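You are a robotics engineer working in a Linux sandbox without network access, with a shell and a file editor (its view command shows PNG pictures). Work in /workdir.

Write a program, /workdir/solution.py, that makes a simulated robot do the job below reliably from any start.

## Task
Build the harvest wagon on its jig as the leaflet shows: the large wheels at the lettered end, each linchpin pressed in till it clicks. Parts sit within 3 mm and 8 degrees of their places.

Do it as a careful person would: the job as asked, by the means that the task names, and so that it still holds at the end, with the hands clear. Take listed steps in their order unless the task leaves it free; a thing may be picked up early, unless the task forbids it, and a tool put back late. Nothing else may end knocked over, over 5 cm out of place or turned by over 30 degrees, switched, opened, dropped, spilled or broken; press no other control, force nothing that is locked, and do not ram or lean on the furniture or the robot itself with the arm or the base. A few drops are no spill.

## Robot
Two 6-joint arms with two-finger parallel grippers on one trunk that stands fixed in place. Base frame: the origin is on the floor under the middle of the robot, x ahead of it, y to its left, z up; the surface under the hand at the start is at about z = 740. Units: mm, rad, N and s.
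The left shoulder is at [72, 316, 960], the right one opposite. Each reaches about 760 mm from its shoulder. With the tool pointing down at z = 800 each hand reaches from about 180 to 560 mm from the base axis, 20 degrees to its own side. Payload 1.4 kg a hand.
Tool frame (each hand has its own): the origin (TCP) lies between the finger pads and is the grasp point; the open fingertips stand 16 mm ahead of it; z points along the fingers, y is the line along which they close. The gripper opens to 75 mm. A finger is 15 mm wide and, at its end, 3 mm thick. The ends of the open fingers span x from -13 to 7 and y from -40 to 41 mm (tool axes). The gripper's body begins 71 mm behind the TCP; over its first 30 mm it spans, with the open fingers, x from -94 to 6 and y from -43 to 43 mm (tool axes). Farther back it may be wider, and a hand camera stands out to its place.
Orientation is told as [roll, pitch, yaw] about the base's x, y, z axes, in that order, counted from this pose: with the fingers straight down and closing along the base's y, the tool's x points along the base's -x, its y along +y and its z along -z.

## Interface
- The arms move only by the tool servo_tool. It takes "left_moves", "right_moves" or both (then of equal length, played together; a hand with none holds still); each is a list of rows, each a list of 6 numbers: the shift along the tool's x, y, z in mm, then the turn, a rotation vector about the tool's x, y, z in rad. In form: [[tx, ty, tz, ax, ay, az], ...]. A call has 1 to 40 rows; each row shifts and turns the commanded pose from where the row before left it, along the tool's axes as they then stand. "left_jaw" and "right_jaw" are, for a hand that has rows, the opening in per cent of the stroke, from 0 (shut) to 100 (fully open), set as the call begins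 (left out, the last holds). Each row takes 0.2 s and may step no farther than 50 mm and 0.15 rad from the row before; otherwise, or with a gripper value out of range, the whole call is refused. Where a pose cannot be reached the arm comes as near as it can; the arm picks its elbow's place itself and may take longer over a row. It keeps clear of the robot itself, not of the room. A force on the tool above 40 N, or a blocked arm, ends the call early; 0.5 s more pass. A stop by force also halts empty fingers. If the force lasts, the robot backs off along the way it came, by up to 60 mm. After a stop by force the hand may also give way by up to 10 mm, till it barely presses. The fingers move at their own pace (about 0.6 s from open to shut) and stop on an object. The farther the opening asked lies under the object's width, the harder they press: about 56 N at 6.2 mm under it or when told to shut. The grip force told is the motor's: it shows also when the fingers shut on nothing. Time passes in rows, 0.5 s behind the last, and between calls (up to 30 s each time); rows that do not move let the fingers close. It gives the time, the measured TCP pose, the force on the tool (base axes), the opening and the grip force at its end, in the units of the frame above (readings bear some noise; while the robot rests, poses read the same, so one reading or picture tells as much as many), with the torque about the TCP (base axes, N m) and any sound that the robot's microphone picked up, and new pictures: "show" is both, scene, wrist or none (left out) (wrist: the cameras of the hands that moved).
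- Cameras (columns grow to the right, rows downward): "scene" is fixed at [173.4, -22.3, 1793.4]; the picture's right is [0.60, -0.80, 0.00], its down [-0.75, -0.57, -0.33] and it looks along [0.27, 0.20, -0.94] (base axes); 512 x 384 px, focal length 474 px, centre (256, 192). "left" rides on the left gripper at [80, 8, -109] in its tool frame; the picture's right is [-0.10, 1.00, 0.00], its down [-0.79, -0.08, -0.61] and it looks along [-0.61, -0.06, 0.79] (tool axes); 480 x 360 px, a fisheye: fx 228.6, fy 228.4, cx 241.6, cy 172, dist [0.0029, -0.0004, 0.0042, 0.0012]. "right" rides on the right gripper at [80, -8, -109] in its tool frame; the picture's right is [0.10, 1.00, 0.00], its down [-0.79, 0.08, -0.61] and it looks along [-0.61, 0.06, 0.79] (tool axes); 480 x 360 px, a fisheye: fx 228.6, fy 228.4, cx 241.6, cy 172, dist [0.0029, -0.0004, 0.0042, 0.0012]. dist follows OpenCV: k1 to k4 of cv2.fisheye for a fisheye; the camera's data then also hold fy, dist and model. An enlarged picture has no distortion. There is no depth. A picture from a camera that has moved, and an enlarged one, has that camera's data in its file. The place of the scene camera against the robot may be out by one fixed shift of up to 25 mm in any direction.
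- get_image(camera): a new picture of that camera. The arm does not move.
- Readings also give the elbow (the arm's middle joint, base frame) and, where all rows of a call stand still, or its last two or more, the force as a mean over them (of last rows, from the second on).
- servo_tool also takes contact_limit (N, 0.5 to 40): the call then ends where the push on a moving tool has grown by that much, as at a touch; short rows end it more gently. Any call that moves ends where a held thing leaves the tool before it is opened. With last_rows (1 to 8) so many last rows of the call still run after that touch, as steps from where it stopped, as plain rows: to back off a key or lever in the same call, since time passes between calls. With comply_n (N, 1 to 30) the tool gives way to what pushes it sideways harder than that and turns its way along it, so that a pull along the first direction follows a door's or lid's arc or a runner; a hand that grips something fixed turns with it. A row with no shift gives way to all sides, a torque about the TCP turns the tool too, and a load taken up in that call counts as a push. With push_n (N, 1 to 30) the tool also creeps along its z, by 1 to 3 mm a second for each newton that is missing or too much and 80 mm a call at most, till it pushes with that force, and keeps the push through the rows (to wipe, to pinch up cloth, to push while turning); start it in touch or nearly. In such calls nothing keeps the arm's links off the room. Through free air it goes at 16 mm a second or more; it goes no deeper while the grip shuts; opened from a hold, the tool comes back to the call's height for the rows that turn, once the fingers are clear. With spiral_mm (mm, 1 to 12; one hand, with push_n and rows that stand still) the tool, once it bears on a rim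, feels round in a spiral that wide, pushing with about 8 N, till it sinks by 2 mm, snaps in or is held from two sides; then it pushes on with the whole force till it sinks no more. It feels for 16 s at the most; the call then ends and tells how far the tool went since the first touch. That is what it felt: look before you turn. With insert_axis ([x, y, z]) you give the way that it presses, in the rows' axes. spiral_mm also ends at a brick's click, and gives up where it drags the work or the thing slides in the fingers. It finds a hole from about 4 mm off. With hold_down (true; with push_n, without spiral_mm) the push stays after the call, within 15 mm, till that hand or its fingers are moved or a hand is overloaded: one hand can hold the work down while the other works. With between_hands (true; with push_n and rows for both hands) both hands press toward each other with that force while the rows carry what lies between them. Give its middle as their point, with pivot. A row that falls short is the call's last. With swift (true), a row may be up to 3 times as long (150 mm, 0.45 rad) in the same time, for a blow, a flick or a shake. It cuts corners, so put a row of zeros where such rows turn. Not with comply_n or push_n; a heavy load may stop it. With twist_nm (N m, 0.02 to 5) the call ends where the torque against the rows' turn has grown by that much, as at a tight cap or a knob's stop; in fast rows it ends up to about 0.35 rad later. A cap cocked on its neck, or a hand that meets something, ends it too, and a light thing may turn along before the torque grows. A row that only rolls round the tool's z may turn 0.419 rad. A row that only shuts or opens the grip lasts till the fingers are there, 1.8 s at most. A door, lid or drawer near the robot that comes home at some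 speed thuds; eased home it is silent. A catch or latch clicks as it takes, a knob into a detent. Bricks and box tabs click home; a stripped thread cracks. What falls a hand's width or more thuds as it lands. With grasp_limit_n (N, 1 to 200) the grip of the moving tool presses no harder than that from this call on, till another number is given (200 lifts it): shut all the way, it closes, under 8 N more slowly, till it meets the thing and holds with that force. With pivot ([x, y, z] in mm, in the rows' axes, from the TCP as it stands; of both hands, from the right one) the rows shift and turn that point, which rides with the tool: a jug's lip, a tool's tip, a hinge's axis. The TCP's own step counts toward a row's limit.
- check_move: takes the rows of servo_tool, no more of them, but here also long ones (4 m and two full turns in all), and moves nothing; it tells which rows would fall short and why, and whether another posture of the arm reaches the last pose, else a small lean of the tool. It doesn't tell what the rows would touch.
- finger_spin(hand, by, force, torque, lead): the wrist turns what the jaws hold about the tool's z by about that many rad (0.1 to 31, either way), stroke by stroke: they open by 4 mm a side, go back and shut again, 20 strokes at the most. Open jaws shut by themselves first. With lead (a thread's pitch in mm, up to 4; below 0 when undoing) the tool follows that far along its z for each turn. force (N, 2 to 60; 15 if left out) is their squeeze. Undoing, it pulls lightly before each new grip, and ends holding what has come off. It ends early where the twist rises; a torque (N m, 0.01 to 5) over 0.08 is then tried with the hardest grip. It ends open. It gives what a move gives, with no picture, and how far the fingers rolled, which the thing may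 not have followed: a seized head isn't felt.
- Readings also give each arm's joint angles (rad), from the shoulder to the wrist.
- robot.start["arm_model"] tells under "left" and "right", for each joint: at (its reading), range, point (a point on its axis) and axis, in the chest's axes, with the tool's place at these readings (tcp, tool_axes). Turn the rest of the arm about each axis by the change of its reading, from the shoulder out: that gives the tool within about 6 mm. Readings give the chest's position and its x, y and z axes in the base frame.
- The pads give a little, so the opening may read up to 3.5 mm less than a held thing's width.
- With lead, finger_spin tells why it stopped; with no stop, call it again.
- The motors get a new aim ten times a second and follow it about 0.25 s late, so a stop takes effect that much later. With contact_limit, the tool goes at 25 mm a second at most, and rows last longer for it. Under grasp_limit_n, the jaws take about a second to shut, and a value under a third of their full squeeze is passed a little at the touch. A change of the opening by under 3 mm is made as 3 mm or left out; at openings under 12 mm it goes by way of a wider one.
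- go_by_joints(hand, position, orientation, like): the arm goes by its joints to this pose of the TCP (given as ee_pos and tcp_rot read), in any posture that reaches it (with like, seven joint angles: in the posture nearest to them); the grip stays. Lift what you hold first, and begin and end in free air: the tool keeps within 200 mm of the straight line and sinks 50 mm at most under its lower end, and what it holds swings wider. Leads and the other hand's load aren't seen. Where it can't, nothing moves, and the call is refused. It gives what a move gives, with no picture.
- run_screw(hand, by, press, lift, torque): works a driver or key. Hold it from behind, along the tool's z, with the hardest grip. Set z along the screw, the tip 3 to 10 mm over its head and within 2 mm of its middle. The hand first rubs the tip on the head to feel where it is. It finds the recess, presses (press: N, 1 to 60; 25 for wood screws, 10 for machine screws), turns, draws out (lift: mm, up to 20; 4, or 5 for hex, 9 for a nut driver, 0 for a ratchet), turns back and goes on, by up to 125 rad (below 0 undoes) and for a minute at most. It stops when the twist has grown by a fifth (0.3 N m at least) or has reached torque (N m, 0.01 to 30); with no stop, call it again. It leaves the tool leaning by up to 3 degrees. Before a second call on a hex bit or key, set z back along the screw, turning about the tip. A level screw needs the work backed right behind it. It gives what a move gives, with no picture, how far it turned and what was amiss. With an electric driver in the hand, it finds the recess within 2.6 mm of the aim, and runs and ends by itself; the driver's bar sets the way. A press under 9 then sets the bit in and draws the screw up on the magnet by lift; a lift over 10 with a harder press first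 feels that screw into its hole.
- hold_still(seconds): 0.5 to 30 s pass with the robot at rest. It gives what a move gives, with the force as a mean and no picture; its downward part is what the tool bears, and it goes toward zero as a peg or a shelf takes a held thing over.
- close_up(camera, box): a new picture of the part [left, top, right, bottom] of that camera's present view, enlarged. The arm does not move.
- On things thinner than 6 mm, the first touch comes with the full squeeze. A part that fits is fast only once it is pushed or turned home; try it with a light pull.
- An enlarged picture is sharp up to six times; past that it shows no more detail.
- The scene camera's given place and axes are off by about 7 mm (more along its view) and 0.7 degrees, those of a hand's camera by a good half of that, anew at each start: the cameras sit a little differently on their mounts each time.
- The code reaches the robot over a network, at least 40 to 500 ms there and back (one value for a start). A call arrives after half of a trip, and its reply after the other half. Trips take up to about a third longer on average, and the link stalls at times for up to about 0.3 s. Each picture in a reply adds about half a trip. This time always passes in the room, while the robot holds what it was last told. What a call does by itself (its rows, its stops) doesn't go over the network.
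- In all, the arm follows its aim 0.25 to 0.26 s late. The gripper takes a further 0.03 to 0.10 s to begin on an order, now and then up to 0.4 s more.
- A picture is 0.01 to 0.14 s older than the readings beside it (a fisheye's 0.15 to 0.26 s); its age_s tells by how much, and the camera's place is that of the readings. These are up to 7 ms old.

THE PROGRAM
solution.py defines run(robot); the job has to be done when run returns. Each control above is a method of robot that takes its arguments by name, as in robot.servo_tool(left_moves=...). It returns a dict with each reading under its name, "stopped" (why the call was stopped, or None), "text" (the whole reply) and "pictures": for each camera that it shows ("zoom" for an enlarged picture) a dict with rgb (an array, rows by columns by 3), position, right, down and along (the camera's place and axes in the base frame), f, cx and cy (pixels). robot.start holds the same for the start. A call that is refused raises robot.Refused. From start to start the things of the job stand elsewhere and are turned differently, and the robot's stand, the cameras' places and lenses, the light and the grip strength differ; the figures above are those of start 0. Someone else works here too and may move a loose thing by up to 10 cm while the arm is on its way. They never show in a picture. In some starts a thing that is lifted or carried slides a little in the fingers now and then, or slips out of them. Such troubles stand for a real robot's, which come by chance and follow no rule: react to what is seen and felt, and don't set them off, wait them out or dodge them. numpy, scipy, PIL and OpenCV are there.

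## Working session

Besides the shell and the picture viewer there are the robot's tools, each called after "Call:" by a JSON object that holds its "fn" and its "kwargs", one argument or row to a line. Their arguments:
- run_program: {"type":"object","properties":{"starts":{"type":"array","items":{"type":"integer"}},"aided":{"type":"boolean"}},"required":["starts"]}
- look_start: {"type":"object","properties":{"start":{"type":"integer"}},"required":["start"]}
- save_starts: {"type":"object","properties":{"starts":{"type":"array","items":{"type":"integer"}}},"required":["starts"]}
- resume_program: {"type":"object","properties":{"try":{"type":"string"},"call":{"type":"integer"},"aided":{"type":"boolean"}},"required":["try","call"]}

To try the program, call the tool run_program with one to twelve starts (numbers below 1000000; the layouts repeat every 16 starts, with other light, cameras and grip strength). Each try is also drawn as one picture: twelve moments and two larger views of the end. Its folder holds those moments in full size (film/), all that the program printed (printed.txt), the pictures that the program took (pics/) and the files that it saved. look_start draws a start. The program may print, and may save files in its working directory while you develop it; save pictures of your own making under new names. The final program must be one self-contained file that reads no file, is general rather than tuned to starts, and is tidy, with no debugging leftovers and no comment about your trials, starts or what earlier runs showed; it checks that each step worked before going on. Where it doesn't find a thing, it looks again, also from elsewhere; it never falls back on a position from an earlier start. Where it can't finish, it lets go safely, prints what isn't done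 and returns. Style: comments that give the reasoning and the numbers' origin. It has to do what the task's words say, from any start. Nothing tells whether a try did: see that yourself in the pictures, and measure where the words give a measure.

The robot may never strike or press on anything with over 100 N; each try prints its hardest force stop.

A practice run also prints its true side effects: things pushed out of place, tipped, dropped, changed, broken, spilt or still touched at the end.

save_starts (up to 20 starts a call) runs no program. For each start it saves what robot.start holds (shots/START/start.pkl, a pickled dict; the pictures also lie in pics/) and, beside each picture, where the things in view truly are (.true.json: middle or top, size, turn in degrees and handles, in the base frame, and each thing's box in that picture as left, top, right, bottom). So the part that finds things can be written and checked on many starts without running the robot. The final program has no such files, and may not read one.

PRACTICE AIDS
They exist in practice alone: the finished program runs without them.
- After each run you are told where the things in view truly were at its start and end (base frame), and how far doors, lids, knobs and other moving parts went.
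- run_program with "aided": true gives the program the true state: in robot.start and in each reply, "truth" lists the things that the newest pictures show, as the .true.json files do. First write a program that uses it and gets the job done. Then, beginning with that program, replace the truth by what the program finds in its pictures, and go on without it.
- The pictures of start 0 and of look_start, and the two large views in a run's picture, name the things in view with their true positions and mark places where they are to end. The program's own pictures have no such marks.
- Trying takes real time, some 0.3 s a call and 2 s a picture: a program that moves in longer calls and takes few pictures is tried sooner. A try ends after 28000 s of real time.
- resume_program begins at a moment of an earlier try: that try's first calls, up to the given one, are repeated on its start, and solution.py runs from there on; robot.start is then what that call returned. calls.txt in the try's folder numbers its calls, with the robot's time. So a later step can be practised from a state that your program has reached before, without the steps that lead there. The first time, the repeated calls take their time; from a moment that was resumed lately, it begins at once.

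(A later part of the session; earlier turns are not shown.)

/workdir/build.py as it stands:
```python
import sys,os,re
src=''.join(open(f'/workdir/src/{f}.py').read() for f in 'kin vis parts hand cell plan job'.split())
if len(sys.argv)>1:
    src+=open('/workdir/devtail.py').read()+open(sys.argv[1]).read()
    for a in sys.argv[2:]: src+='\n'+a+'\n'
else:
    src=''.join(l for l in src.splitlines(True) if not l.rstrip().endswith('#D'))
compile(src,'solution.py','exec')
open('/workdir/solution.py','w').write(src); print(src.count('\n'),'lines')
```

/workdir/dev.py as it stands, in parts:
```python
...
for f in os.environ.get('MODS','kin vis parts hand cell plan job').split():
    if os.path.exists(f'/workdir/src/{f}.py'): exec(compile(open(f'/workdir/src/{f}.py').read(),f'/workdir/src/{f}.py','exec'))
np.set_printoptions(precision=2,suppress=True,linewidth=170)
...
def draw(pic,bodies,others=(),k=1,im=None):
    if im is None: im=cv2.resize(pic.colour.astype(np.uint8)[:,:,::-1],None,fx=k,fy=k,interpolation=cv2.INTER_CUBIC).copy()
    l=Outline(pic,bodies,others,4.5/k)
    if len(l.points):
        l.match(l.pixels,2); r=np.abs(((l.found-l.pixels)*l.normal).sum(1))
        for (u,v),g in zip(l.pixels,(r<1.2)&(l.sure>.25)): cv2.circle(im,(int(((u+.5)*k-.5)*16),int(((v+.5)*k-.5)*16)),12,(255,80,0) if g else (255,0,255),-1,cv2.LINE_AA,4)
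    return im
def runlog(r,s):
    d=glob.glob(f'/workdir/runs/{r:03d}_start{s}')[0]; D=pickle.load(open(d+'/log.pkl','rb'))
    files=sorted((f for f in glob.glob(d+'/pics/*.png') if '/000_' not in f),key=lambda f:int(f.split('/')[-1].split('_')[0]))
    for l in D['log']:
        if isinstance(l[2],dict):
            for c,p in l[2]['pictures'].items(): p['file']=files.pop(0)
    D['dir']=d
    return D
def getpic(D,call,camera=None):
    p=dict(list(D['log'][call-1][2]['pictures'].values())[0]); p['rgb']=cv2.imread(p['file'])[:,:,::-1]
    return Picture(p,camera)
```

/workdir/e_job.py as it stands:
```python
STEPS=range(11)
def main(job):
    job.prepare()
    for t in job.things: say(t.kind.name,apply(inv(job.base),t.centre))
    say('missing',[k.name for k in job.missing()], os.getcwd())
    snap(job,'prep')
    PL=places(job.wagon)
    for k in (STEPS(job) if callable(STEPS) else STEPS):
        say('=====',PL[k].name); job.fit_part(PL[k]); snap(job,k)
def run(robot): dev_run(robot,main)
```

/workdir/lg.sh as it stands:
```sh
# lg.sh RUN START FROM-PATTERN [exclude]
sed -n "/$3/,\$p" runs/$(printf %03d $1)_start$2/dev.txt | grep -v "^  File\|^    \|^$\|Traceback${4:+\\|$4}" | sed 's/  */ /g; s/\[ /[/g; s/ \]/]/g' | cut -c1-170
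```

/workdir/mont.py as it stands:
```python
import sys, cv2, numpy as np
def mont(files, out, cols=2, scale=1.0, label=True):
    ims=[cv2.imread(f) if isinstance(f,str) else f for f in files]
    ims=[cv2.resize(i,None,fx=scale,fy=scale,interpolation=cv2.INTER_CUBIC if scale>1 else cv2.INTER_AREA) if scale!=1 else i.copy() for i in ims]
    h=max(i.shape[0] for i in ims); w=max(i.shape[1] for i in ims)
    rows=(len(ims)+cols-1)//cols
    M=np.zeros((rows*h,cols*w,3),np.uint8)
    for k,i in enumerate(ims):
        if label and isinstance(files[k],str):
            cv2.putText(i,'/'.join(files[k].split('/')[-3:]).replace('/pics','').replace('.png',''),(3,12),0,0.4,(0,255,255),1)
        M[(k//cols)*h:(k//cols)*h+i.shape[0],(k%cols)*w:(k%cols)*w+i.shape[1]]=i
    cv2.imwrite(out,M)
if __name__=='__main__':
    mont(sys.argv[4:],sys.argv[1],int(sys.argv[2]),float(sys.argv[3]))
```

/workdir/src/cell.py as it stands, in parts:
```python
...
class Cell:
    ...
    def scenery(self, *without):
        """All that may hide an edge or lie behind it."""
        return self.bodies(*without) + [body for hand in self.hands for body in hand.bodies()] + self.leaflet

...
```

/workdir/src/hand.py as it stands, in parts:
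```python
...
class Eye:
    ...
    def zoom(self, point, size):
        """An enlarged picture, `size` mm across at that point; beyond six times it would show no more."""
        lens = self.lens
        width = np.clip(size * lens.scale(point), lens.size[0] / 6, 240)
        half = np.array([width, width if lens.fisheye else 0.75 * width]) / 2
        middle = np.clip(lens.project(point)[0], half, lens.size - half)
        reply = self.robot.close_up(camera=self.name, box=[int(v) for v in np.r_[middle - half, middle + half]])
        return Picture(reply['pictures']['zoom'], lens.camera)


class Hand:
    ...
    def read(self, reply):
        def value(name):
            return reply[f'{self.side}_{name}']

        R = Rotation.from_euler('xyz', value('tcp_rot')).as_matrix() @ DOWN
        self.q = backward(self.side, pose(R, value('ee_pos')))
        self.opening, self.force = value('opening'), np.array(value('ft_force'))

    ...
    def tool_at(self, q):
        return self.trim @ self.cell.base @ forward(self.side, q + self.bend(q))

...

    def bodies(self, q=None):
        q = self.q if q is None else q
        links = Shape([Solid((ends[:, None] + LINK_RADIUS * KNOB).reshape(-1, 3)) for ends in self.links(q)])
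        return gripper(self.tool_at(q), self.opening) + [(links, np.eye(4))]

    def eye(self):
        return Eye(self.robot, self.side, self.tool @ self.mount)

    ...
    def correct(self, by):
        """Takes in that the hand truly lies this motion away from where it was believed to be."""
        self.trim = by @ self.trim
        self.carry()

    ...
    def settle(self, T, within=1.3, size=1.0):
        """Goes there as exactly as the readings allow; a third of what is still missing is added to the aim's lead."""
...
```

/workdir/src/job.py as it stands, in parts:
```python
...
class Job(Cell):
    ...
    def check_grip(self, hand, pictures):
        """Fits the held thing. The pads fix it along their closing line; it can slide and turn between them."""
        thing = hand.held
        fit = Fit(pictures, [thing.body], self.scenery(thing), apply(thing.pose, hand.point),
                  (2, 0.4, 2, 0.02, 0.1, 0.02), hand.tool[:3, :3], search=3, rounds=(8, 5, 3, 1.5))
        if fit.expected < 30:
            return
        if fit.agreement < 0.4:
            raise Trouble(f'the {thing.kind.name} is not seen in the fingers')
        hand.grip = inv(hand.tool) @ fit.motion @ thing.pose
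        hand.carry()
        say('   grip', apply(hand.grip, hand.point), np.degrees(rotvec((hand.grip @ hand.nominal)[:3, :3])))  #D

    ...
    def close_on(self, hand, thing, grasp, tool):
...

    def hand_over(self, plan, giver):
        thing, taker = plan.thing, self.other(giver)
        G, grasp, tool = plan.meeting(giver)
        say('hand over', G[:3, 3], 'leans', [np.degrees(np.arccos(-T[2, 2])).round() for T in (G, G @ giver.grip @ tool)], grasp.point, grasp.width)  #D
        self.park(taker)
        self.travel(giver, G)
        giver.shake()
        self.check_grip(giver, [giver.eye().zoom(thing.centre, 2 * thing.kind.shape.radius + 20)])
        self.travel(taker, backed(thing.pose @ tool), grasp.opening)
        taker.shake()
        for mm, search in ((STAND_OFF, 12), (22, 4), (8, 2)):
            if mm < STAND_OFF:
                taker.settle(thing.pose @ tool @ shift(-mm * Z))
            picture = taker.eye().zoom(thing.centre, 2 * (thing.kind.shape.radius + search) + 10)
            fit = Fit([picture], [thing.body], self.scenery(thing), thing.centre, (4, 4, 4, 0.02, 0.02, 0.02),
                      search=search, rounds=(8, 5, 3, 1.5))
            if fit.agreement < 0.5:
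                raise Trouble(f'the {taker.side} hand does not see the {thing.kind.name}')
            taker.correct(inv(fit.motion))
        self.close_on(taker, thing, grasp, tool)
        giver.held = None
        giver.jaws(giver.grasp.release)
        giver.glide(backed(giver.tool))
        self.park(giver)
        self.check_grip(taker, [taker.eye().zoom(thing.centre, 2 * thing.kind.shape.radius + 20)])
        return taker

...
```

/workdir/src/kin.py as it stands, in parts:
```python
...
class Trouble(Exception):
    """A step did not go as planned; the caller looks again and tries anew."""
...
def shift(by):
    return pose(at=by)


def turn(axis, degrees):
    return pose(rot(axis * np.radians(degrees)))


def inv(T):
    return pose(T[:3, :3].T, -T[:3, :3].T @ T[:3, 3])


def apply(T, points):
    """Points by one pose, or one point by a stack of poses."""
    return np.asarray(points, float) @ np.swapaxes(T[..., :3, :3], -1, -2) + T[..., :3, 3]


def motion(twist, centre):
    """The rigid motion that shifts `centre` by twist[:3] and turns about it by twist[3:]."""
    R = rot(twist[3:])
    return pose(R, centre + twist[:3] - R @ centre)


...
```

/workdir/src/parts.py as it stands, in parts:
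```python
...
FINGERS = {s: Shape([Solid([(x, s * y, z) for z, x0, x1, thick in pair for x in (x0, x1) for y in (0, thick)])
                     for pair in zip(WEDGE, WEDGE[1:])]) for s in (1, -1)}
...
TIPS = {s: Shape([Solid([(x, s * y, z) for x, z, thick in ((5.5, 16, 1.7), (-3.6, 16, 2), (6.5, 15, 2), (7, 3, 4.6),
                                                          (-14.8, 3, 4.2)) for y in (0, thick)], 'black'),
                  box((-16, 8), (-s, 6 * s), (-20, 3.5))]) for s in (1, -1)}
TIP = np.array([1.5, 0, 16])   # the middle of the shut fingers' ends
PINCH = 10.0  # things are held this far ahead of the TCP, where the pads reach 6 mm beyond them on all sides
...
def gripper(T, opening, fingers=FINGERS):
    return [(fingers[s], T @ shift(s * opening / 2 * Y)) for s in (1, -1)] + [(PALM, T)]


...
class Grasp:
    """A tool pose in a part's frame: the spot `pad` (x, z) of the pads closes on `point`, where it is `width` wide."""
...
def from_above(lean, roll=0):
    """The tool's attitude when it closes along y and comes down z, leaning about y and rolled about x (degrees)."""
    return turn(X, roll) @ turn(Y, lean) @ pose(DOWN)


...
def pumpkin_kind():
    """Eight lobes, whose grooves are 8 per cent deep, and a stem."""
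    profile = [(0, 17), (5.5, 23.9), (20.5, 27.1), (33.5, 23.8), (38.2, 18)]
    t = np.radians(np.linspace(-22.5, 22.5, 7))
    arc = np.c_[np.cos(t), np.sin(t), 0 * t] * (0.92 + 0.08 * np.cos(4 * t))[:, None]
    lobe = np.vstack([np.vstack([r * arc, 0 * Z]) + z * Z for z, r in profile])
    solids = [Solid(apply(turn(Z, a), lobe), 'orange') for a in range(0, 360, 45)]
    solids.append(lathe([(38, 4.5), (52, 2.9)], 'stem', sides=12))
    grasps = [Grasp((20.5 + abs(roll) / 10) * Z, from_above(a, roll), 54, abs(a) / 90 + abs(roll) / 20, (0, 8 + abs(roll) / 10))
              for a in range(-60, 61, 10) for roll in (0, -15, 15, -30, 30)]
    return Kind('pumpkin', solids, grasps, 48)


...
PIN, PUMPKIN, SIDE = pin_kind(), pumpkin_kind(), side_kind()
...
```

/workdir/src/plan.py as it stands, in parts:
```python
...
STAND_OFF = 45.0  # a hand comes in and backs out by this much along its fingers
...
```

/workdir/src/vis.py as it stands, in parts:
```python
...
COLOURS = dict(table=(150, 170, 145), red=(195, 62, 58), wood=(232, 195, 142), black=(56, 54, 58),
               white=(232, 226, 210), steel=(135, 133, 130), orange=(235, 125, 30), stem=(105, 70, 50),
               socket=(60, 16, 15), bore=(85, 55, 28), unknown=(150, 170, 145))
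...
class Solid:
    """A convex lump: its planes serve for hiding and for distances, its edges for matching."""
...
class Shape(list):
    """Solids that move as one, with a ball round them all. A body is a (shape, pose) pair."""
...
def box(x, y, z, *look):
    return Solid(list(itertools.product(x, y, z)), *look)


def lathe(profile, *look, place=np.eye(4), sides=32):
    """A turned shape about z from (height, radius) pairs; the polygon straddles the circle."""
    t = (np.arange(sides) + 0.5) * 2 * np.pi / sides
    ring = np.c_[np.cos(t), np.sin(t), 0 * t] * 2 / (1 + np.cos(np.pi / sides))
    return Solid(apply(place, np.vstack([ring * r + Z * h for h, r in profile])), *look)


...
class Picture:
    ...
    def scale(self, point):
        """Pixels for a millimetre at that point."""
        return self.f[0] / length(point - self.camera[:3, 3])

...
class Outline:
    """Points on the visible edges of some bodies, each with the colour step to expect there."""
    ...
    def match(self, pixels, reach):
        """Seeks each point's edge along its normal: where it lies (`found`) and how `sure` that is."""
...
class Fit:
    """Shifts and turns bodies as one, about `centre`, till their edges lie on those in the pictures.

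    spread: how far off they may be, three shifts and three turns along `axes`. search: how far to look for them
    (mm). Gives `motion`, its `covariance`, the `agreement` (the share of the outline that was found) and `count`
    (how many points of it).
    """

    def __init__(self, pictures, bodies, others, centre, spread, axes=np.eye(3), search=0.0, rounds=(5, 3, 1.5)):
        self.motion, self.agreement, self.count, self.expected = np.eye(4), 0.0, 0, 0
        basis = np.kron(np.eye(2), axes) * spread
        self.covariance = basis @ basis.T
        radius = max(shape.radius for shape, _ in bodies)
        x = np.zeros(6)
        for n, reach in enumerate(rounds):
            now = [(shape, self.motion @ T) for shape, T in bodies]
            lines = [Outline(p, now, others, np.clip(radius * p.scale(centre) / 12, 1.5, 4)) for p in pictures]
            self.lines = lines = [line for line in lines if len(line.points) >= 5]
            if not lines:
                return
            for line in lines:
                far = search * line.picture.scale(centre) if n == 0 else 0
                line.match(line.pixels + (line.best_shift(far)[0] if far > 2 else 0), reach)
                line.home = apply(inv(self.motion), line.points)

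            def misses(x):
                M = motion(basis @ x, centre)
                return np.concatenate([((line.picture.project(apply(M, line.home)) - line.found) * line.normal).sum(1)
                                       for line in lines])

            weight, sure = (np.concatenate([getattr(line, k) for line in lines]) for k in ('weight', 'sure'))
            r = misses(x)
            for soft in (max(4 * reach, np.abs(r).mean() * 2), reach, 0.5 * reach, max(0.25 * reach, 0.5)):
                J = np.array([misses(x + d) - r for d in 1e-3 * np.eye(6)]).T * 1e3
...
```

Call:
{"fn": "run_program", "kwargs": {
  "starts": [0,9]
}}

```text
start 0: the program ran to its end; ended at 149 s after 84 calls; force stops 0; side effects: wg load is still touched; picture: runs/020_start0/film.png
truly, at the start (base frame, mm): large wheel middle [469.0, 406.0, 775.0], turned 160.0 degrees; small wheel middle [572.0, 368.0, 769.0], turned -20.0 degrees; stake side middle [544.0, 442.0, 769.0], turned -110.0 degrees; large wheel middle [410.0, 33.0, 775.0], turned 178.0 degrees; small wheel middle [520.0, 30.0, 769.0], turned -2.0 degrees; stake side middle [466.0, -28.0, 769.0], turned -92.0 degrees; wagon pumpkin middle [507.0, -170.0, 766.0], turned -131.0 degrees; linchpin middle [299.0, 202.0, 757.0], turned -98.0 degrees; linchpin middle [436.0, 300.0, 745.0], turned -118.0 degrees; linchpin middle [351.0, 225.0, 745.0], turned -82.0 degrees; linchpin middle [321.0, 61.0, 745.0], turned 103.0 degrees; brown kit box inner wall middle [430.0, -318.0, 741.0], turned to 0.0 degrees (shut 90.0, open 0.0); brown kit box wall top middle [430.0, -345.0, 741.0], turned to -0.0 degrees (shut 90.0, open 0.0); brown kit box front wall middle [430.0, -373.0, 741.0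], turned to -0.0 degrees (shut 90.0, open 0.0); brown kit box right front ear middle [319.0, -371.0, 741.0], turned to -0.0 degrees (shut 90.0, open 0.0); brown kit box left front ear middle [541.0, -371.0, 741.0], turned to -0.0 degrees (shut 90.0, open 0.0)
truly, at the end (base frame, mm): large wheel middle [469.0, 406.0, 775.0], turned 160.0 degrees; small wheel middle [572.0, 368.0, 769.0], turned -20.0 degrees; stake side middle [544.0, 442.0, 769.0], turned -110.0 degrees; large wheel middle [410.0, 33.0, 775.0], turned 178.0 degrees; small wheel middle [520.0, 30.0, 769.0], turned -2.0 degrees; stake side middle [466.0, -28.0, 769.0], turned -92.0 degrees; wagon pumpkin middle [479.0, 169.0, 850.0], turned -133.0 degrees; linchpin middle [299.0, 202.0, 757.0], turned -98.0 degrees; linchpin middle [351.0, 225.0, 745.0], turned -82.0 degrees; linchpin middle [321.0, 61.0, 745.0], turned 103.0 degrees; wagon bed middle [508.0, 170.0, 805.0], turned -90.0 degrees; wheel rack middle [467.0, 1.0, 748.0], turned -92.0 degrees; linchpin block middle [296.0, 180.0, 748.0], turned -98.0 degrees; wheel rack middle [533.0, 414.0, 748.0], turned -110.0 degrees; brown kit box right front ear middle [319.0, -371.0, 741.0], turned to -0.0 degrees (shut 90.0, open 0.0); wagon leaflet middle [787.0, 84.0, 873.0], turned -101.0 degrees
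truly, parts that move: brown kit box inner wall turns from 90 (shut) to 0 (open) degrees: 0 at the start, 0 to 0 on the way, 0 at the end; brown kit box wall top turns from 90 (shut) to 0 (open) degrees: -0 at the start, -0 to -0 on the way, -0 at the end; brown kit box front wall turns from 90 (shut) to 0 (open) degrees: -0 at the start, -0 to -0 on the way, -0 at the end; brown kit box right front ear turns from 90 (shut) to 0 (open) degrees: -0 at the start, -0 to -0 on the way, -0 at the end; brown kit box left front ear turns from 90 (shut) to 0 (open) degrees: -0 at the start, -0 to -0 on the way, -0 at the end; brown kit box right side turns from 90 (shut) to 0 (open) degrees: 0 at the start, 0 to 0 on the way, 0 at the end
CRASH <run_path>.Trouble: the pumpkin is not seen in the fingers

start 9: the program ran to its end; ended at 239 s after 123 calls; force stops 0; side effects: wg pin front l is still touched; picture: runs/020_start9/film.png
truly, at the start (base frame, mm): large wheel middle [468.0, 234.0, 775.0], turned 173.0 degrees; small wheel middle [577.0, 222.0, 769.0], turned -7.0 degrees; stake side middle [532.0, 287.0, 769.0], turned -97.0 degrees; large wheel middle [389.0, -66.0, 775.0], turned 172.0 degrees; small wheel middle [498.0, -82.0, 769.0], turned -8.0 degrees; stake side middle [438.0, -134.0, 769.0], turned -98.0 degrees; wagon pumpkin middle [610.0, -155.0, 766.0], turned -173.0 degrees; linchpin middle [316.0, 224.0, 745.0], turned 47.0 degrees; linchpin middle [366.0, 261.0, 745.0], turned -129.0 degrees; linchpin middle [261.0, 26.0, 745.0], turned 169.0 degrees; linchpin middle [288.0, -73.0, 745.0], turned -131.0 degrees; brown kit box right front ear middle [319.0, -471.0, 741.0], turned to -0.0 degrees (shut 90.0, open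 0.0); brown kit box inner wall middle [430.0, -418.0, 741.0], turned to 0.0 degrees (shut 90.0, open 0.0); brown kit box wall top middle [430.0, -445.0, 741.0], turned to -0.0 degrees (shut 90.0, open 0.0); brown kit box front wall middle [430.0, -473.0, 741.0], turned to -0.0 degrees (shut 90.0, open 0.0); brown kit box right side middle [319.0, -578.0, 741.0], turned to 0.0 degrees (shut 90.0, open 0.0)
truly, at the end (base frame, mm): large wheel middle [417.0, 126.0, 776.0], turned -179.0 degrees; small wheel middle [577.0, 222.0, 769.0], turned -8.0 degrees; stake side middle [532.0, 287.0, 769.0], turned -97.0 degrees; large wheel middle [389.0, -66.0, 775.0], turned 172.0 degrees; small wheel middle [498.0, -82.0, 769.0], turned -8.0 degrees; stake side middle [438.0, -134.0, 769.0], turned -98.0 degrees; wagon pumpkin middle [610.0, -155.0, 766.0], turned -173.0 degrees; linchpin middle [316.0, 224.0, 745.0], turned 47.0 degrees; linchpin middle [353.0, 3.0, 874.0], turned 86.0 degrees; linchpin middle [261.0, 26.0, 745.0], turned 169.0 degrees; linchpin middle [288.0, -73.0, 745.0], turned -131.0 degrees; linchpin block middle [320.0, 70.0, 748.0], turned -90.0 degrees; wagon bed middle [508.0, 70.0, 805.0], turned -89.0 degrees; wheel rack middle [442.0, -104.0, 748.0], turned -98.0 degrees; wheel rack middle [529.0, 257.0, 748.0], turned -97.0 degrees
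truly, parts that move: brown kit box right front ear turns from 90 (shut) to 0 (open) degrees: -0 at the start, -0 to -0 on the way, -0 at the end; brown kit box inner wall turns from 90 (shut) to 0 (open) degrees: 0 at the start, 0 to 0 on the way, 0 at the end; brown kit box wall top turns from 90 (shut) to 0 (open) degrees: -0 at the start, -0 to -0 on the way, -0 at the end; brown kit box front wall turns from 90 (shut) to 0 (open) degrees: -0 at the start, -0 to -0 on the way, -0 at the end; brown kit box right side turns from 90 (shut) to 0 (open) degrees: 0 at the start, 0 to 0 on the way, 0 at the end
CRASH <run_path>.Trouble: the right hand does not see the linchpin
```

```bash
cd /workdir; ./lg.sh 20 0 'missing' 'settle' | tail -30; ./lg.sh 20 9 'rear left linchpin' 'settle' | tail -30; ls shots/0 shots/0/pics; cat truth.py
```

```text
[64 93s] missing [] /workdir/runs/020_start0
[64 93s] ===== pumpkin
[64 93s] pick pumpkin [519.56 -174.96 766.58] left lean 40.0 [0. 0. 20.5] 54
[68 111s] fit PUMPKIN look_at pics [68] agree 0.64 n 177/272 move [0.59 5.3 -0.01] [-1.32 -1.85 -1.74] sd [0.24 0.23 0.14]
[71 120s] fit PUMPKIN look_at pics [71] agree 0.57 n 153/275 move [0.23 0.5 0.02] [-1.37 -1.53 -1.83] sd [0.19 0.19 0.12]
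[73 126s] at [1.13 0.15 0.81 -0. 0. 0.]
[74 128s] opening 50.8 54
[76 129s] fit PUMPKIN check_grip pics [76] agree 0.55 n 122/222 move [0.17 -0.3 0.93] [-0.44 0.06 -0.1] sd [0.26 0.27 0.14]
[76 129s] grip [-0.88 -0.1 7.55] [0.33 -0.26 -0.18]
[76 129s] insert pumpkin left lean 40.0 q [0.22 0.39 2.08 0.01 1.23 -0.48]
[80 138s] fit WAGON look_in pics [79, 80] agree 0.94 n 452/545 move [0.06 -0.47 -0.2] [0.11 -0.01 0.1] sd [0.2 0.18 0.18]
[80 138s] fit PUMPKIN check_grip pics [80] agree 0.71 n 72/102 move [-0.25 0.36 0.36] [0.8 0.59 -0.09] sd [0.37 0.48 0.24]
[80 138s] grip [-0.77 -0.03 6.99] [0.27 0.71 -0.01]
[84 148s] fit WAGON look_in pics [83, 84] agree 0.84 n 328/471 move [0.05 0.12 0.16] [-0.14 -0.22 0.09] sd [0.22 0.15 0.14]
[84 148s] fit PUMPKIN check_grip pics [84] agree 0.39 n 43/110 move [-0.04 -0.01 -0.04] [-0.84 -1.04 -0.07] sd [0.43 0.64 0.29]
<run_path>.Trouble: the pumpkin is not seen in the fingers
[84 148s] real 102 cpu 14 pictures 53
[104 186s] ===== rear left linchpin
[104 186s] pick linchpin [375.47 260.99 745.57] left lean 15.0 [0. 0. 7.5] 11
[107 196s] fit PIN look_at pics [107] agree 0.83 n 113/141 move [-3.44 -0.3 1.58] [-0.3 0.12 0.21] sd [0.1 0.08 0.69]
[109 201s] fit PIN look_at pics [109] agree 0.80 n 124/161 move [-0.14 -0.53 0.05] [-0.3 -0.02 -0.09] sd [0.15 0.11 0.63]
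[110 204s] at [-0.09 0.61 -0.19 0. -0. -0.]
[111 206s] opening 9.5 11
[113 207s] fit PIN check_grip pics [113] agree 0.97 n 107/110 move [-0.66 -0.53 0.5] [0.13 -0.01 -0.18] sd [0.15 0.11 0.53]
[113 207s] grip [2.43 0.17 12.74] [-0.12 -0.11 0.15]
[113 207s] hand over [372.47 4.94 888.33] leans [np.float64(34.0), np.float64(22.0)] [-0. -0. -9.] 3.2
[116 217s] fit PIN check_grip pics [116] agree 0.65 n 65/106 move [0.02 0.11 0.08] [0.28 0.3 -0.21] sd [0.12 0.49 0.36]
[116 217s] grip [2.48 0.21 12.61] [-0.13 0.35 0.11]
[119 229s] fit PIN hand_over pics [119] agree 0.72 n 25/35 move [2.08 -0.55 -0.47] [0.01 -0.02 -0.05] sd [0.42 0.7 3.84]
[121 234s] fit PIN hand_over pics [121] agree 0.58 n 34/58 move [-0.57 0.23 0.03] [0.13 0.02 -0.25] sd [0.14 0.64 3.37]
[123 239s] fit PIN hand_over pics [123] agree 0.31 n 13/43 move [0.5 -0.22 -0.44] [-0.01 -0.01 0.02] sd [0.85 0.93 3.77]
<run_path>.Trouble: the right hand does not see the linchpin
[123 239s] real 193 cpu 19 pictures 73
shots/0:
pics
start.pkl

shots/0/pics:
000_left.json
000_left.png
000_left.true.json
000_right.json
000_right.png
000_right.true.json
000_scene.json
000_scene.png
000_scene.true.json
import json,glob,numpy as np
def truth(n):
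    out={}; 
    for f in sorted(glob.glob(f'/workdir/shots/{n}/pics/*.true.json')):
        d=json.load(open(f))
        for k,v in d.items():
            if isinstance(v,list):
                for x in v:
                    if isinstance(x,dict) and 'name' in x and ('centre' in x or 'top' in x):
                        out[(x['name'],tuple(x.get('centre',x.get('top'))))]=x
    return list(out.values())
```

```bash
cd /workdir; python3 ov.py 20 0 4 0.7 68 71 76 80 83 84 84p; cp v/a.png v/b.png;  python3 ov.py 20 9 4 0.7 113 116 116p 119 119p 121 123 123p
```

```text
7
8
```

View /workdir/v/b.png

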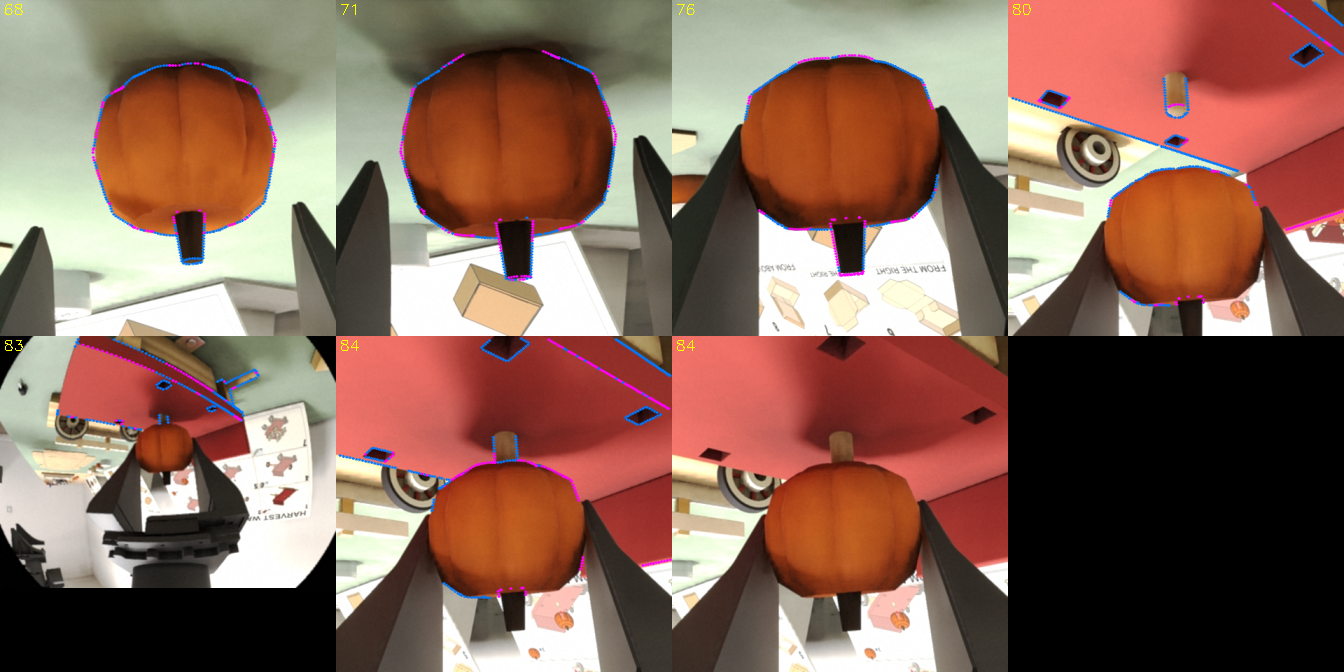

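View /workdir/v/a.png

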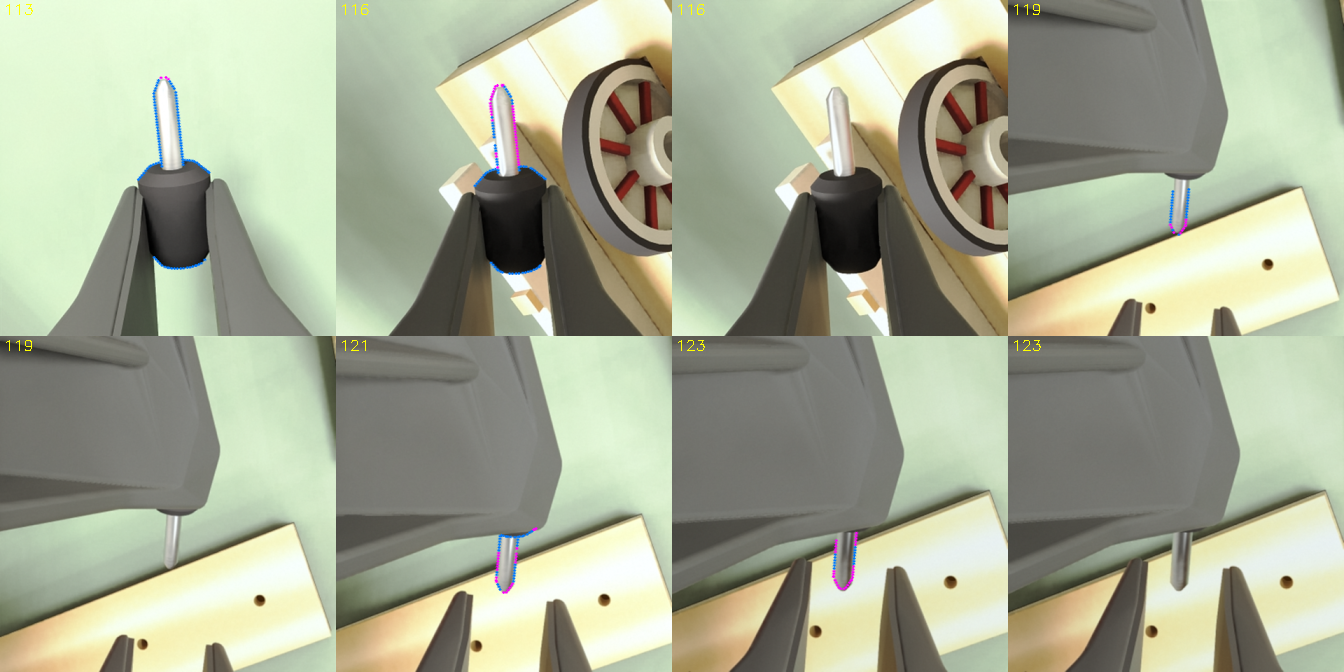

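```bash
cd /workdir; python3 ov.py 20 0 2 1.4 68p 76p
```

```text
2
```

View /workdir/v/a.png

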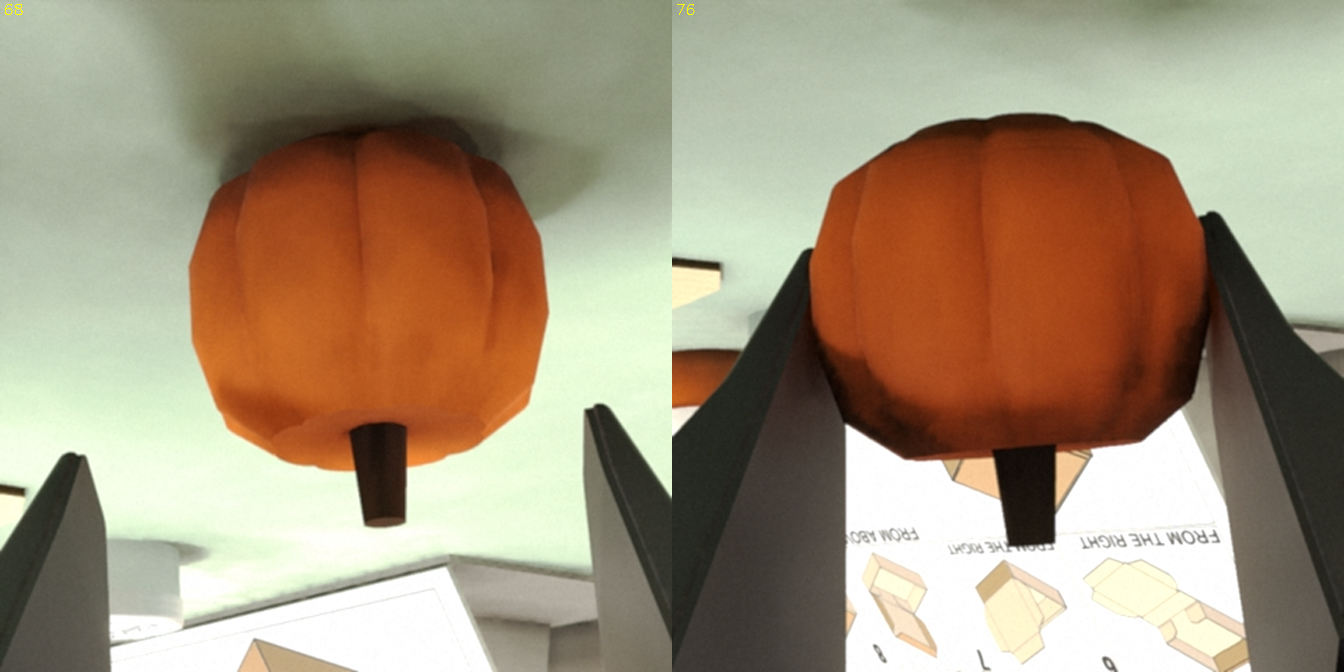

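```bash
cd /workdir; python3 - <<'E'
def sub(f,a,b,n=1):
    s=open(f'src/{f}.py').read(); assert s.count(a)>=1,(f,a); assert n!=1 or s.count(a)==1,(f,a,s.count(a)); open(f'src/{f}.py','w').write(s.replace(a,b))
sub('vis','''                line.home = apply(inv(self.motion), line.points)
''','''                line.home = apply(inv(self.motion), line.points)
                line.unit = max(1.0, 0.28 * line.picture.scale(centre))   # the models are good to about 0.3 mm
''')
sub('vis','''* line.normal).sum(1)
                                       for line in lines])''','''* line.normal).sum(1)
                                       / line.unit for line in lines])''')
sub('vis',"stem=(105, 70, 50)","stem=(70, 42, 30)")
E
cat > pk2.py <<'E'
from dev import *
from scipy.optimize import least_squares
D=runlog(20,0); S=D['snaps'][0][1]; SE=D['snaps'][-1][1]
def make(p,nl=8):
    prof=np.r_[0,p[:11]].reshape(6,2)
    t=np.radians(np.linspace(-180/nl,180/nl,7)); arc=np.c_[np.cos(t),np.sin(t),0*t]*(1-p[11]+p[11]*np.abs(np.cos(nl/2*t)))[:,None]
    lobe=np.vstack([np.vstack([r*arc,0*Z])+z*Z for z,r in prof])
    return Shape([Solid(apply(turn(Z,a),lobe),'orange') for a in np.arange(nl)*360/nl]+[lathe([(p[9]-.2,p[12]),(52,p[13])],'stem',sides=12)])
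P0=[t[1] for t in S['things'] if t[0]=='pumpkin'][0]
calls=sorted({m[0] for m in D['marks'] if m[1]=='PUMPKIN' and m[3]>.5 and m[0]<=76}); print(calls)
pics=[getpic(D,c,D['cams'][c]) for c in calls]
for nl in (8,):
  p=np.array([16,6,23,16,26,26,26,35,23,40,15,.08,4,2.8])
  poses=[]
  for c,pic in zip(calls,pics):
    T0=P0 if c<76 else shift(40*Z)@poses[-1]
    best=max((Fit([pic],[(make(p,nl),T0@turn(Z,a))],[],apply(T0,20*Z),(6,6,6,.03,.03,.15),search=8,rounds=(8,5,3,2)) .__dict__|{'a':a} for a in (0,11,22,33)),key=lambda f:f['agreement'])
    poses.append(best['motion']@T0@turn(Z,best['a'])); print(c,round(best['agreement'],2),end='; ')
  def res(p,poses,reach=4):
    sh=make(p,nl); out=[]
    for pic,T in zip(pics,poses):
        l=Outline(pic,[(sh,T)],[],3); l.match(l.pixels,reach); r=((l.found-l.pixels)*l.normal).sum(1)/pic.scale(T[:3,3]); w=l.sure>.25
        out.append((np.minimum(r[w]**2,.25).sum()+.25*(~w).sum())/len(r))
    return np.mean(out)
  for it in range(5):
    step=.6*.7**it; best=res(p,poses)
    for k in range(14):
        for s in (1,-1):
            while True:
                q=p.copy(); q[k]+=s*step*(.02 if k==11 else 1); e=res(q,poses)
                if e<best: best,p=e,q
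                else: break
    ag=[]
    for i,pic in enumerate(pics):
        f=Fit([pic],[(make(p,nl),poses[i])],[],apply(poses[i],20*Z),(3,3,3,.02,.02,.1),rounds=(5,3,2)); poses[i]=f.motion@poses[i]; ag.append(f.agreement)
    print(nl,round(best**.5,3),p,np.array(ag))
  mont([draw(pic,[(make(p,nl),T)]) for pic,T in zip(pics,poses)],'v/a.png',4,.8)
E
python3 pk2.py
```

```text
[8, 68, 71, 76]
8 0.89; 68 0.9; 71 0.83; 76 0.25; 8 0.302 [15.4   5.4  23.   15.4  26.   26.   26.   35.   23.   40.   15.6   0.08  4.    2.8 ] [0.88 0.94 0.87 0.47]
8 0.257 [15.4   5.4  23.   15.4  26.   25.16 26.   35.   23.   40.   15.6   0.08  4.    2.8 ] [0.87 0.94 0.87 0.81]
8 0.21 [15.4   5.4  23.   15.4  26.   25.16 26.29 34.71 23.   40.   15.6   0.08  4.    2.8 ] [0.91 0.95 0.86 0.9 ]
8 0.194 [15.61  5.4  23.   15.19 26.   24.95 26.29 34.71 23.   40.   15.6   0.08  4.    2.8 ] [0.91 0.96 0.88 0.9 ]
8 0.193 [15.75  5.4  23.   15.05 26.   24.52 26.29 34.71 23.   40.   15.6   0.08  4.    2.8 ] [0.9  0.97 0.86 0.9 ]
```

View /workdir/v/a.png

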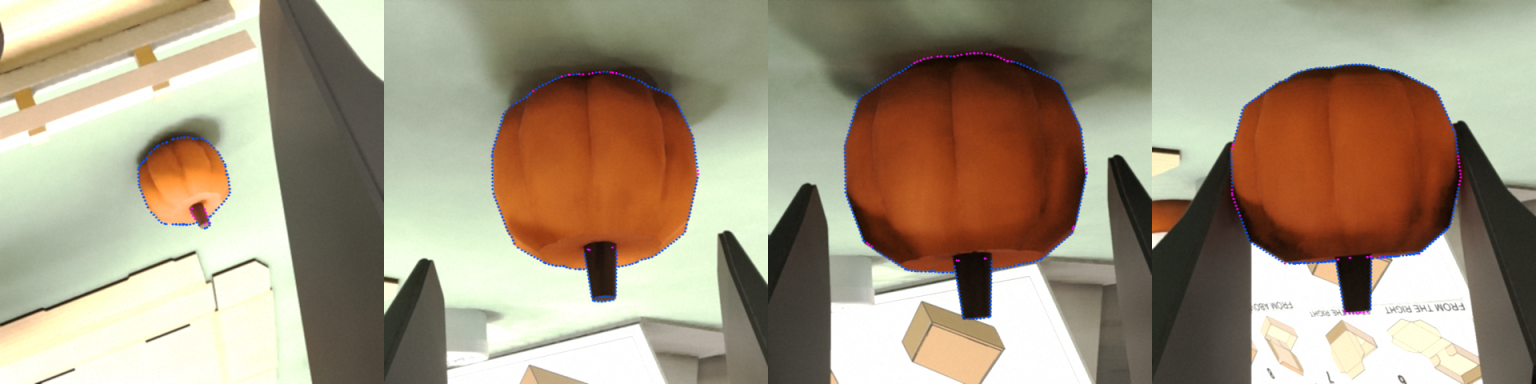

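```bash
cd /workdir; cat > ed.py <<'E'
def sub(f,a,b,n=1):
    s=open(f'/workdir/src/{f}.py').read(); assert s.count(a)>=1,(f,a); assert n!=1 or s.count(a)==1,(f,a,s.count(a)); open(f'/workdir/src/{f}.py','w').write(s.replace(a,b))
def cut(f,start,end,new):
    s=open(f'/workdir/src/{f}.py').read(); a=s.index(start); b=s.index(end,a) if end else len(s); open(f'/workdir/src/{f}.py','w').write(s[:a]+new+s[b:])
E
python3 - <<'E'
from ed import *
sub('parts',"profile = [(0, 17), (5.5, 23.9), (20.5, 27.1), (33.5, 23.8), (38.2, 18)]","profile = [(0, 15.7), (5.3, 23), (15, 26.1), (25, 26.1), (34.7, 23), (40, 15.7)]")
sub('parts',"lathe([(38, 4.5), (52, 2.9)], 'stem', sides=12)","lathe([(39.8, 4), (52, 2.8)], 'stem', sides=12)")
sub('parts',"Grasp((20.5 + abs(roll) / 10) * Z, from_above(a, roll), 54,","Grasp((20 + abs(roll) / 10) * Z, from_above(a, roll), 52.5,")
sub('parts',"""for y in (0, thick)], 'black'),
                  box((-16, 8), (-s, 6 * s), (-20, 3.5))]) for s in (1, -1)}""","""for y in (0, thick)], 'black'),
                  box((-16, 8), (-s, 6 * s), (-20, 3.5))] + FINGERS[s][1:]) for s in (1, -1)}""")
sub('hand','''        """An enlarged picture, `size` mm across at that point; beyond six times it would show no more."""
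        lens = self.lens
        width = np.clip(size * lens.scale(point), lens.size[0] / 6, 240)''','''        """An enlarged picture, `size` mm across at that point; beyond six times or 5 px/mm it would tell no more."""
        lens = self.lens
        width = np.clip(max(size, 96) * lens.scale(point), lens.size[0] / 6, 240)''')
sub('hand','''    def bodies(self, q=None):
''','''    def bodies(self, q=None, fingers=FINGERS):
''')
sub('hand',"return gripper(self.tool_at(q), self.opening) + [(links","return gripper(self.tool_at(q), self.opening, fingers) + [(links")
sub('cell',"[body for hand in self.hands for body in hand.bodies()] + self.leaflet","[body for hand in self.hands if hand not in without for body in hand.bodies()] + self.leaflet")
sub('vis','''    spread: how far off they may be, three shifts and three turns along `axes`. search: how far to look for them
    (mm).''','''    spread: how far off they may be, three shifts and three turns along `axes`, or an earlier fit's covariance.
    search: how far to look for them (mm).''')
sub('vis',"basis = np.kron(np.eye(2), axes) * spread\n","basis = np.linalg.cholesky(spread) if np.ndim(spread) == 2 else np.kron(np.eye(2), axes) * spread\n")
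cut('job',"        for mm, search in ((STAND_OFF, 12)","        self.close_on(taker",'''        for mm, search in ((STAND_OFF, 12), (22, 4), (8, 2)):
            if mm < STAND_OFF:
                taker.settle(thing.pose @ tool @ shift(-mm * Z))
            self.line_up(giver, taker, search)
''')
sub('job','''    def hand_over(self, plan, giver):''','''    def line_up(self, giver, taker, search):
        """The taker looks at the thing and the giver at the taker's fingertips: each view gives the other's depth."""
        thing, spread = giver.held, np.diag([3.0, 3, 3, 0.01, 0.01, 0.01]) ** 2
        picture = taker.eye().zoom(thing.centre, 2 * (thing.kind.shape.radius + search) + 10)
        fit = Fit([picture], [thing.body], self.scenery(thing), thing.centre, spread, search=search, rounds=(8, 5, 3, 1.5))
        if fit.agreement > 0.45:
            taker.correct(inv(fit.motion))
            spread = fit.covariance + spread / 100
        elif search > 10:
            raise Trouble(f'the {taker.side} hand does not see the {thing.kind.name}')
        if search < 10 and thing.kind is PIN:
            bodies = taker.bodies(fingers=TIPS)
            fit = Fit([giver.eye().zoom(apply(taker.tool, PINCH * Z), 60)], bodies[:2], self.scenery(taker) + bodies[2:],
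                      thing.centre, spread, search=search, rounds=(8, 5, 3, 1.5))
            if fit.agreement > 0.6 and fit.count > 15:
                taker.correct(fit.motion)

    def hand_over(self, plan, giver):''')
sub('job','''        if fit.expected < 30:
            return
        if fit.agreement < 0.4:
            raise Trouble(f'the {thing.kind.name} is not seen in the fingers')
''','''        if fit.count < 12 or fit.agreement < 0.45:
            return
''')
E
python3 build.py e_job.py 'STEPS=lambda job:[8,9,10] if job.wagon[1,3]>120 else [0,2,1,3]'
```

```text
1638 lines
```

Call:
{"fn": "run_program", "kwargs": {
  "starts": [0,9]
}}

```text
start 0: the program ran to its end; ended at 336 s after 178 calls; force stops 0; side effects: none; picture: runs/021_start0/film.png
truly, at the start (base frame, mm): large wheel middle [469.0, 406.0, 775.0], turned 160.0 degrees; small wheel middle [572.0, 368.0, 769.0], turned -20.0 degrees; stake side middle [544.0, 442.0, 769.0], turned -110.0 degrees; large wheel middle [410.0, 33.0, 775.0], turned 178.0 degrees; small wheel middle [520.0, 30.0, 769.0], turned -2.0 degrees; stake side middle [466.0, -28.0, 769.0], turned -92.0 degrees; wagon pumpkin middle [507.0, -170.0, 766.0], turned -131.0 degrees; linchpin middle [299.0, 202.0, 757.0], turned -98.0 degrees; linchpin middle [436.0, 300.0, 745.0], turned -118.0 degrees; linchpin middle [351.0, 225.0, 745.0], turned -82.0 degrees; linchpin middle [321.0, 61.0, 745.0], turned 103.0 degrees; brown kit box inner wall middle [430.0, -318.0, 741.0], turned to 0.0 degrees (shut 90.0, open 0.0); brown kit box wall top middle [430.0, -345.0, 741.0], turned to -0.0 degrees (shut 90.0, open 0.0); brown kit box front wall middle [430.0, -373.0, 741.0], turned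 to -0.0 degrees (shut 90.0, open 0.0); brown kit box right front ear middle [319.0, -371.0, 741.0], turned to -0.0 degrees (shut 90.0, open 0.0); brown kit box left front ear middle [541.0, -371.0, 741.0], turned to -0.0 degrees (shut 90.0, open 0.0)
truly, at the end (base frame, mm): large wheel middle [469.0, 406.0, 775.0], turned 159.0 degrees; small wheel middle [572.0, 368.0, 769.0], turned -19.0 degrees; stake side middle [481.0, 133.0, 821.0], turned -90.0 degrees; large wheel middle [410.0, 33.0, 775.0], turned 179.0 degrees; small wheel middle [520.0, 30.0, 769.0], turned -3.0 degrees; stake side middle [481.0, 207.0, 821.0], turned -89.0 degrees; wagon pumpkin middle [481.0, 171.0, 834.0], turned -133.0 degrees; linchpin middle [299.0, 202.0, 757.0], turned -98.0 degrees; linchpin middle [436.0, 300.0, 745.0], turned -118.0 degrees; linchpin middle [351.0, 225.0, 745.0], turned -82.0 degrees; linchpin middle [321.0, 61.0, 745.0], turned 103.0 degrees; wagon bed middle [508.0, 170.0, 805.0], turned -90.0 degrees; wheel rack middle [467.0, 1.0, 748.0], turned -92.0 degrees; linchpin block middle [296.0, 180.0, 748.0], turned -98.0 degrees; brown kit box right front ear middle [319.0, -371.0, 741.0], turned to -0.0 degrees (shut 90.0, open 0.0); wagon leaflet middle [787.0, 84.0, 873.0], turned -101.0 degrees
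truly, parts that move: brown kit box inner wall turns from 90 (shut) to 0 (open) degrees: 0 at the start, 0 to 0 on the way, 0 at the end; brown kit box wall top turns from 90 (shut) to 0 (open) degrees: -0 at the start, -0 to -0 on the way, -0 at the end; brown kit box front wall turns from 90 (shut) to 0 (open) degrees: -0 at the start, -0 to -0 on the way, -0 at the end; brown kit box right front ear turns from 90 (shut) to 0 (open) degrees: -0 at the start, -0 to -0 on the way, -0 at the end; brown kit box left front ear turns from 90 (shut) to 0 (open) degrees: -0 at the start, -0 to -0 on the way, -0 at the end; brown kit box right side turns from 90 (shut) to 0 (open) degrees: 0 at the start, 0 to 0 on the way, 0 at the end

start 9: the program ran to its end; ended at 213 s after 112 calls; force stops 0; side effects: wg pin front l is still touched; picture: runs/021_start9/film.png
truly, at the start (base frame, mm): large wheel middle [468.0, 234.0, 775.0], turned 173.0 degrees; small wheel middle [577.0, 222.0, 769.0], turned -7.0 degrees; stake side middle [532.0, 287.0, 769.0], turned -97.0 degrees; large wheel middle [389.0, -66.0, 775.0], turned 172.0 degrees; small wheel middle [498.0, -82.0, 769.0], turned -8.0 degrees; stake side middle [438.0, -134.0, 769.0], turned -98.0 degrees; wagon pumpkin middle [610.0, -155.0, 766.0], turned -173.0 degrees; linchpin middle [316.0, 224.0, 745.0], turned 47.0 degrees; linchpin middle [366.0, 261.0, 745.0], turned -129.0 degrees; linchpin middle [261.0, 26.0, 745.0], turned 169.0 degrees; linchpin middle [288.0, -73.0, 745.0], turned -131.0 degrees; brown kit box right front ear middle [319.0, -471.0, 741.0], turned to -0.0 degrees (shut 90.0, open 0.0); brown kit box inner wall middle [430.0, -418.0, 741.0],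 turned to 0.0 degrees (shut 90.0, open 0.0); brown kit box wall top middle [430.0, -445.0, 741.0], turned to -0.0 degrees (shut 90.0, open 0.0); brown kit box front wall middle [430.0, -473.0, 741.0], turned to -0.0 degrees (shut 90.0, open 0.0); brown kit box right side middle [319.0, -578.0, 741.0], turned to 0.0 degrees (shut 90.0, open 0.0)
truly, at the end (base frame, mm): large wheel middle [418.0, 126.0, 776.0], turned -180.0 degrees; small wheel middle [577.0, 222.0, 769.0], turned -7.0 degrees; stake side middle [532.0, 287.0, 769.0], turned -97.0 degrees; large wheel middle [389.0, -66.0, 775.0], turned 172.0 degrees; small wheel middle [498.0, -82.0, 769.0], turned -8.0 degrees; stake side middle [438.0, -134.0, 769.0], turned -98.0 degrees; wagon pumpkin middle [610.0, -155.0, 766.0], turned -173.0 degrees; linchpin middle [316.0, 224.0, 745.0], turned 47.0 degrees; linchpin middle [352.0, 3.0, 873.0], turned 86.0 degrees; linchpin middle [261.0, 26.0, 745.0], turned 169.0 degrees; linchpin middle [288.0, -73.0, 745.0], turned -131.0 degrees; linchpin block middle [320.0, 70.0, 748.0], turned -90.0 degrees; wagon bed middle [508.0, 70.0, 805.0], turned -90.0 degrees; wheel rack middle [442.0, -104.0, 748.0], turned -98.0 degrees; brown kit box right front ear middle [319.0, -471.0, 741.0], turned to -0.0 degrees (shut 90.0, open 0.0); wheel rack middle [529.0, 257.0, 748.0], turned -97.0 degrees
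truly, parts that move: brown kit box right front ear turns from 90 (shut) to 0 (open) degrees: -0 at the start, -0 to -0 on the way, -0 at the end; brown kit box inner wall turns from 90 (shut) to 0 (open) degrees: 0 at the start, 0 to 0 on the way, 0 at the end; brown kit box wall top turns from 90 (shut) to 0 (open) degrees: -0 at the start, -0 to -0 on the way, -0 at the end; brown kit box front wall turns from 90 (shut) to 0 (open) degrees: -0 at the start, -0 to -0 on the way, -0 at the end; brown kit box right side turns from 90 (shut) to 0 (open) degrees: 0 at the start, 0 to 0 on the way, 0 at the end
CRASH <run_path>.Trouble: the right arm finds no free way
```

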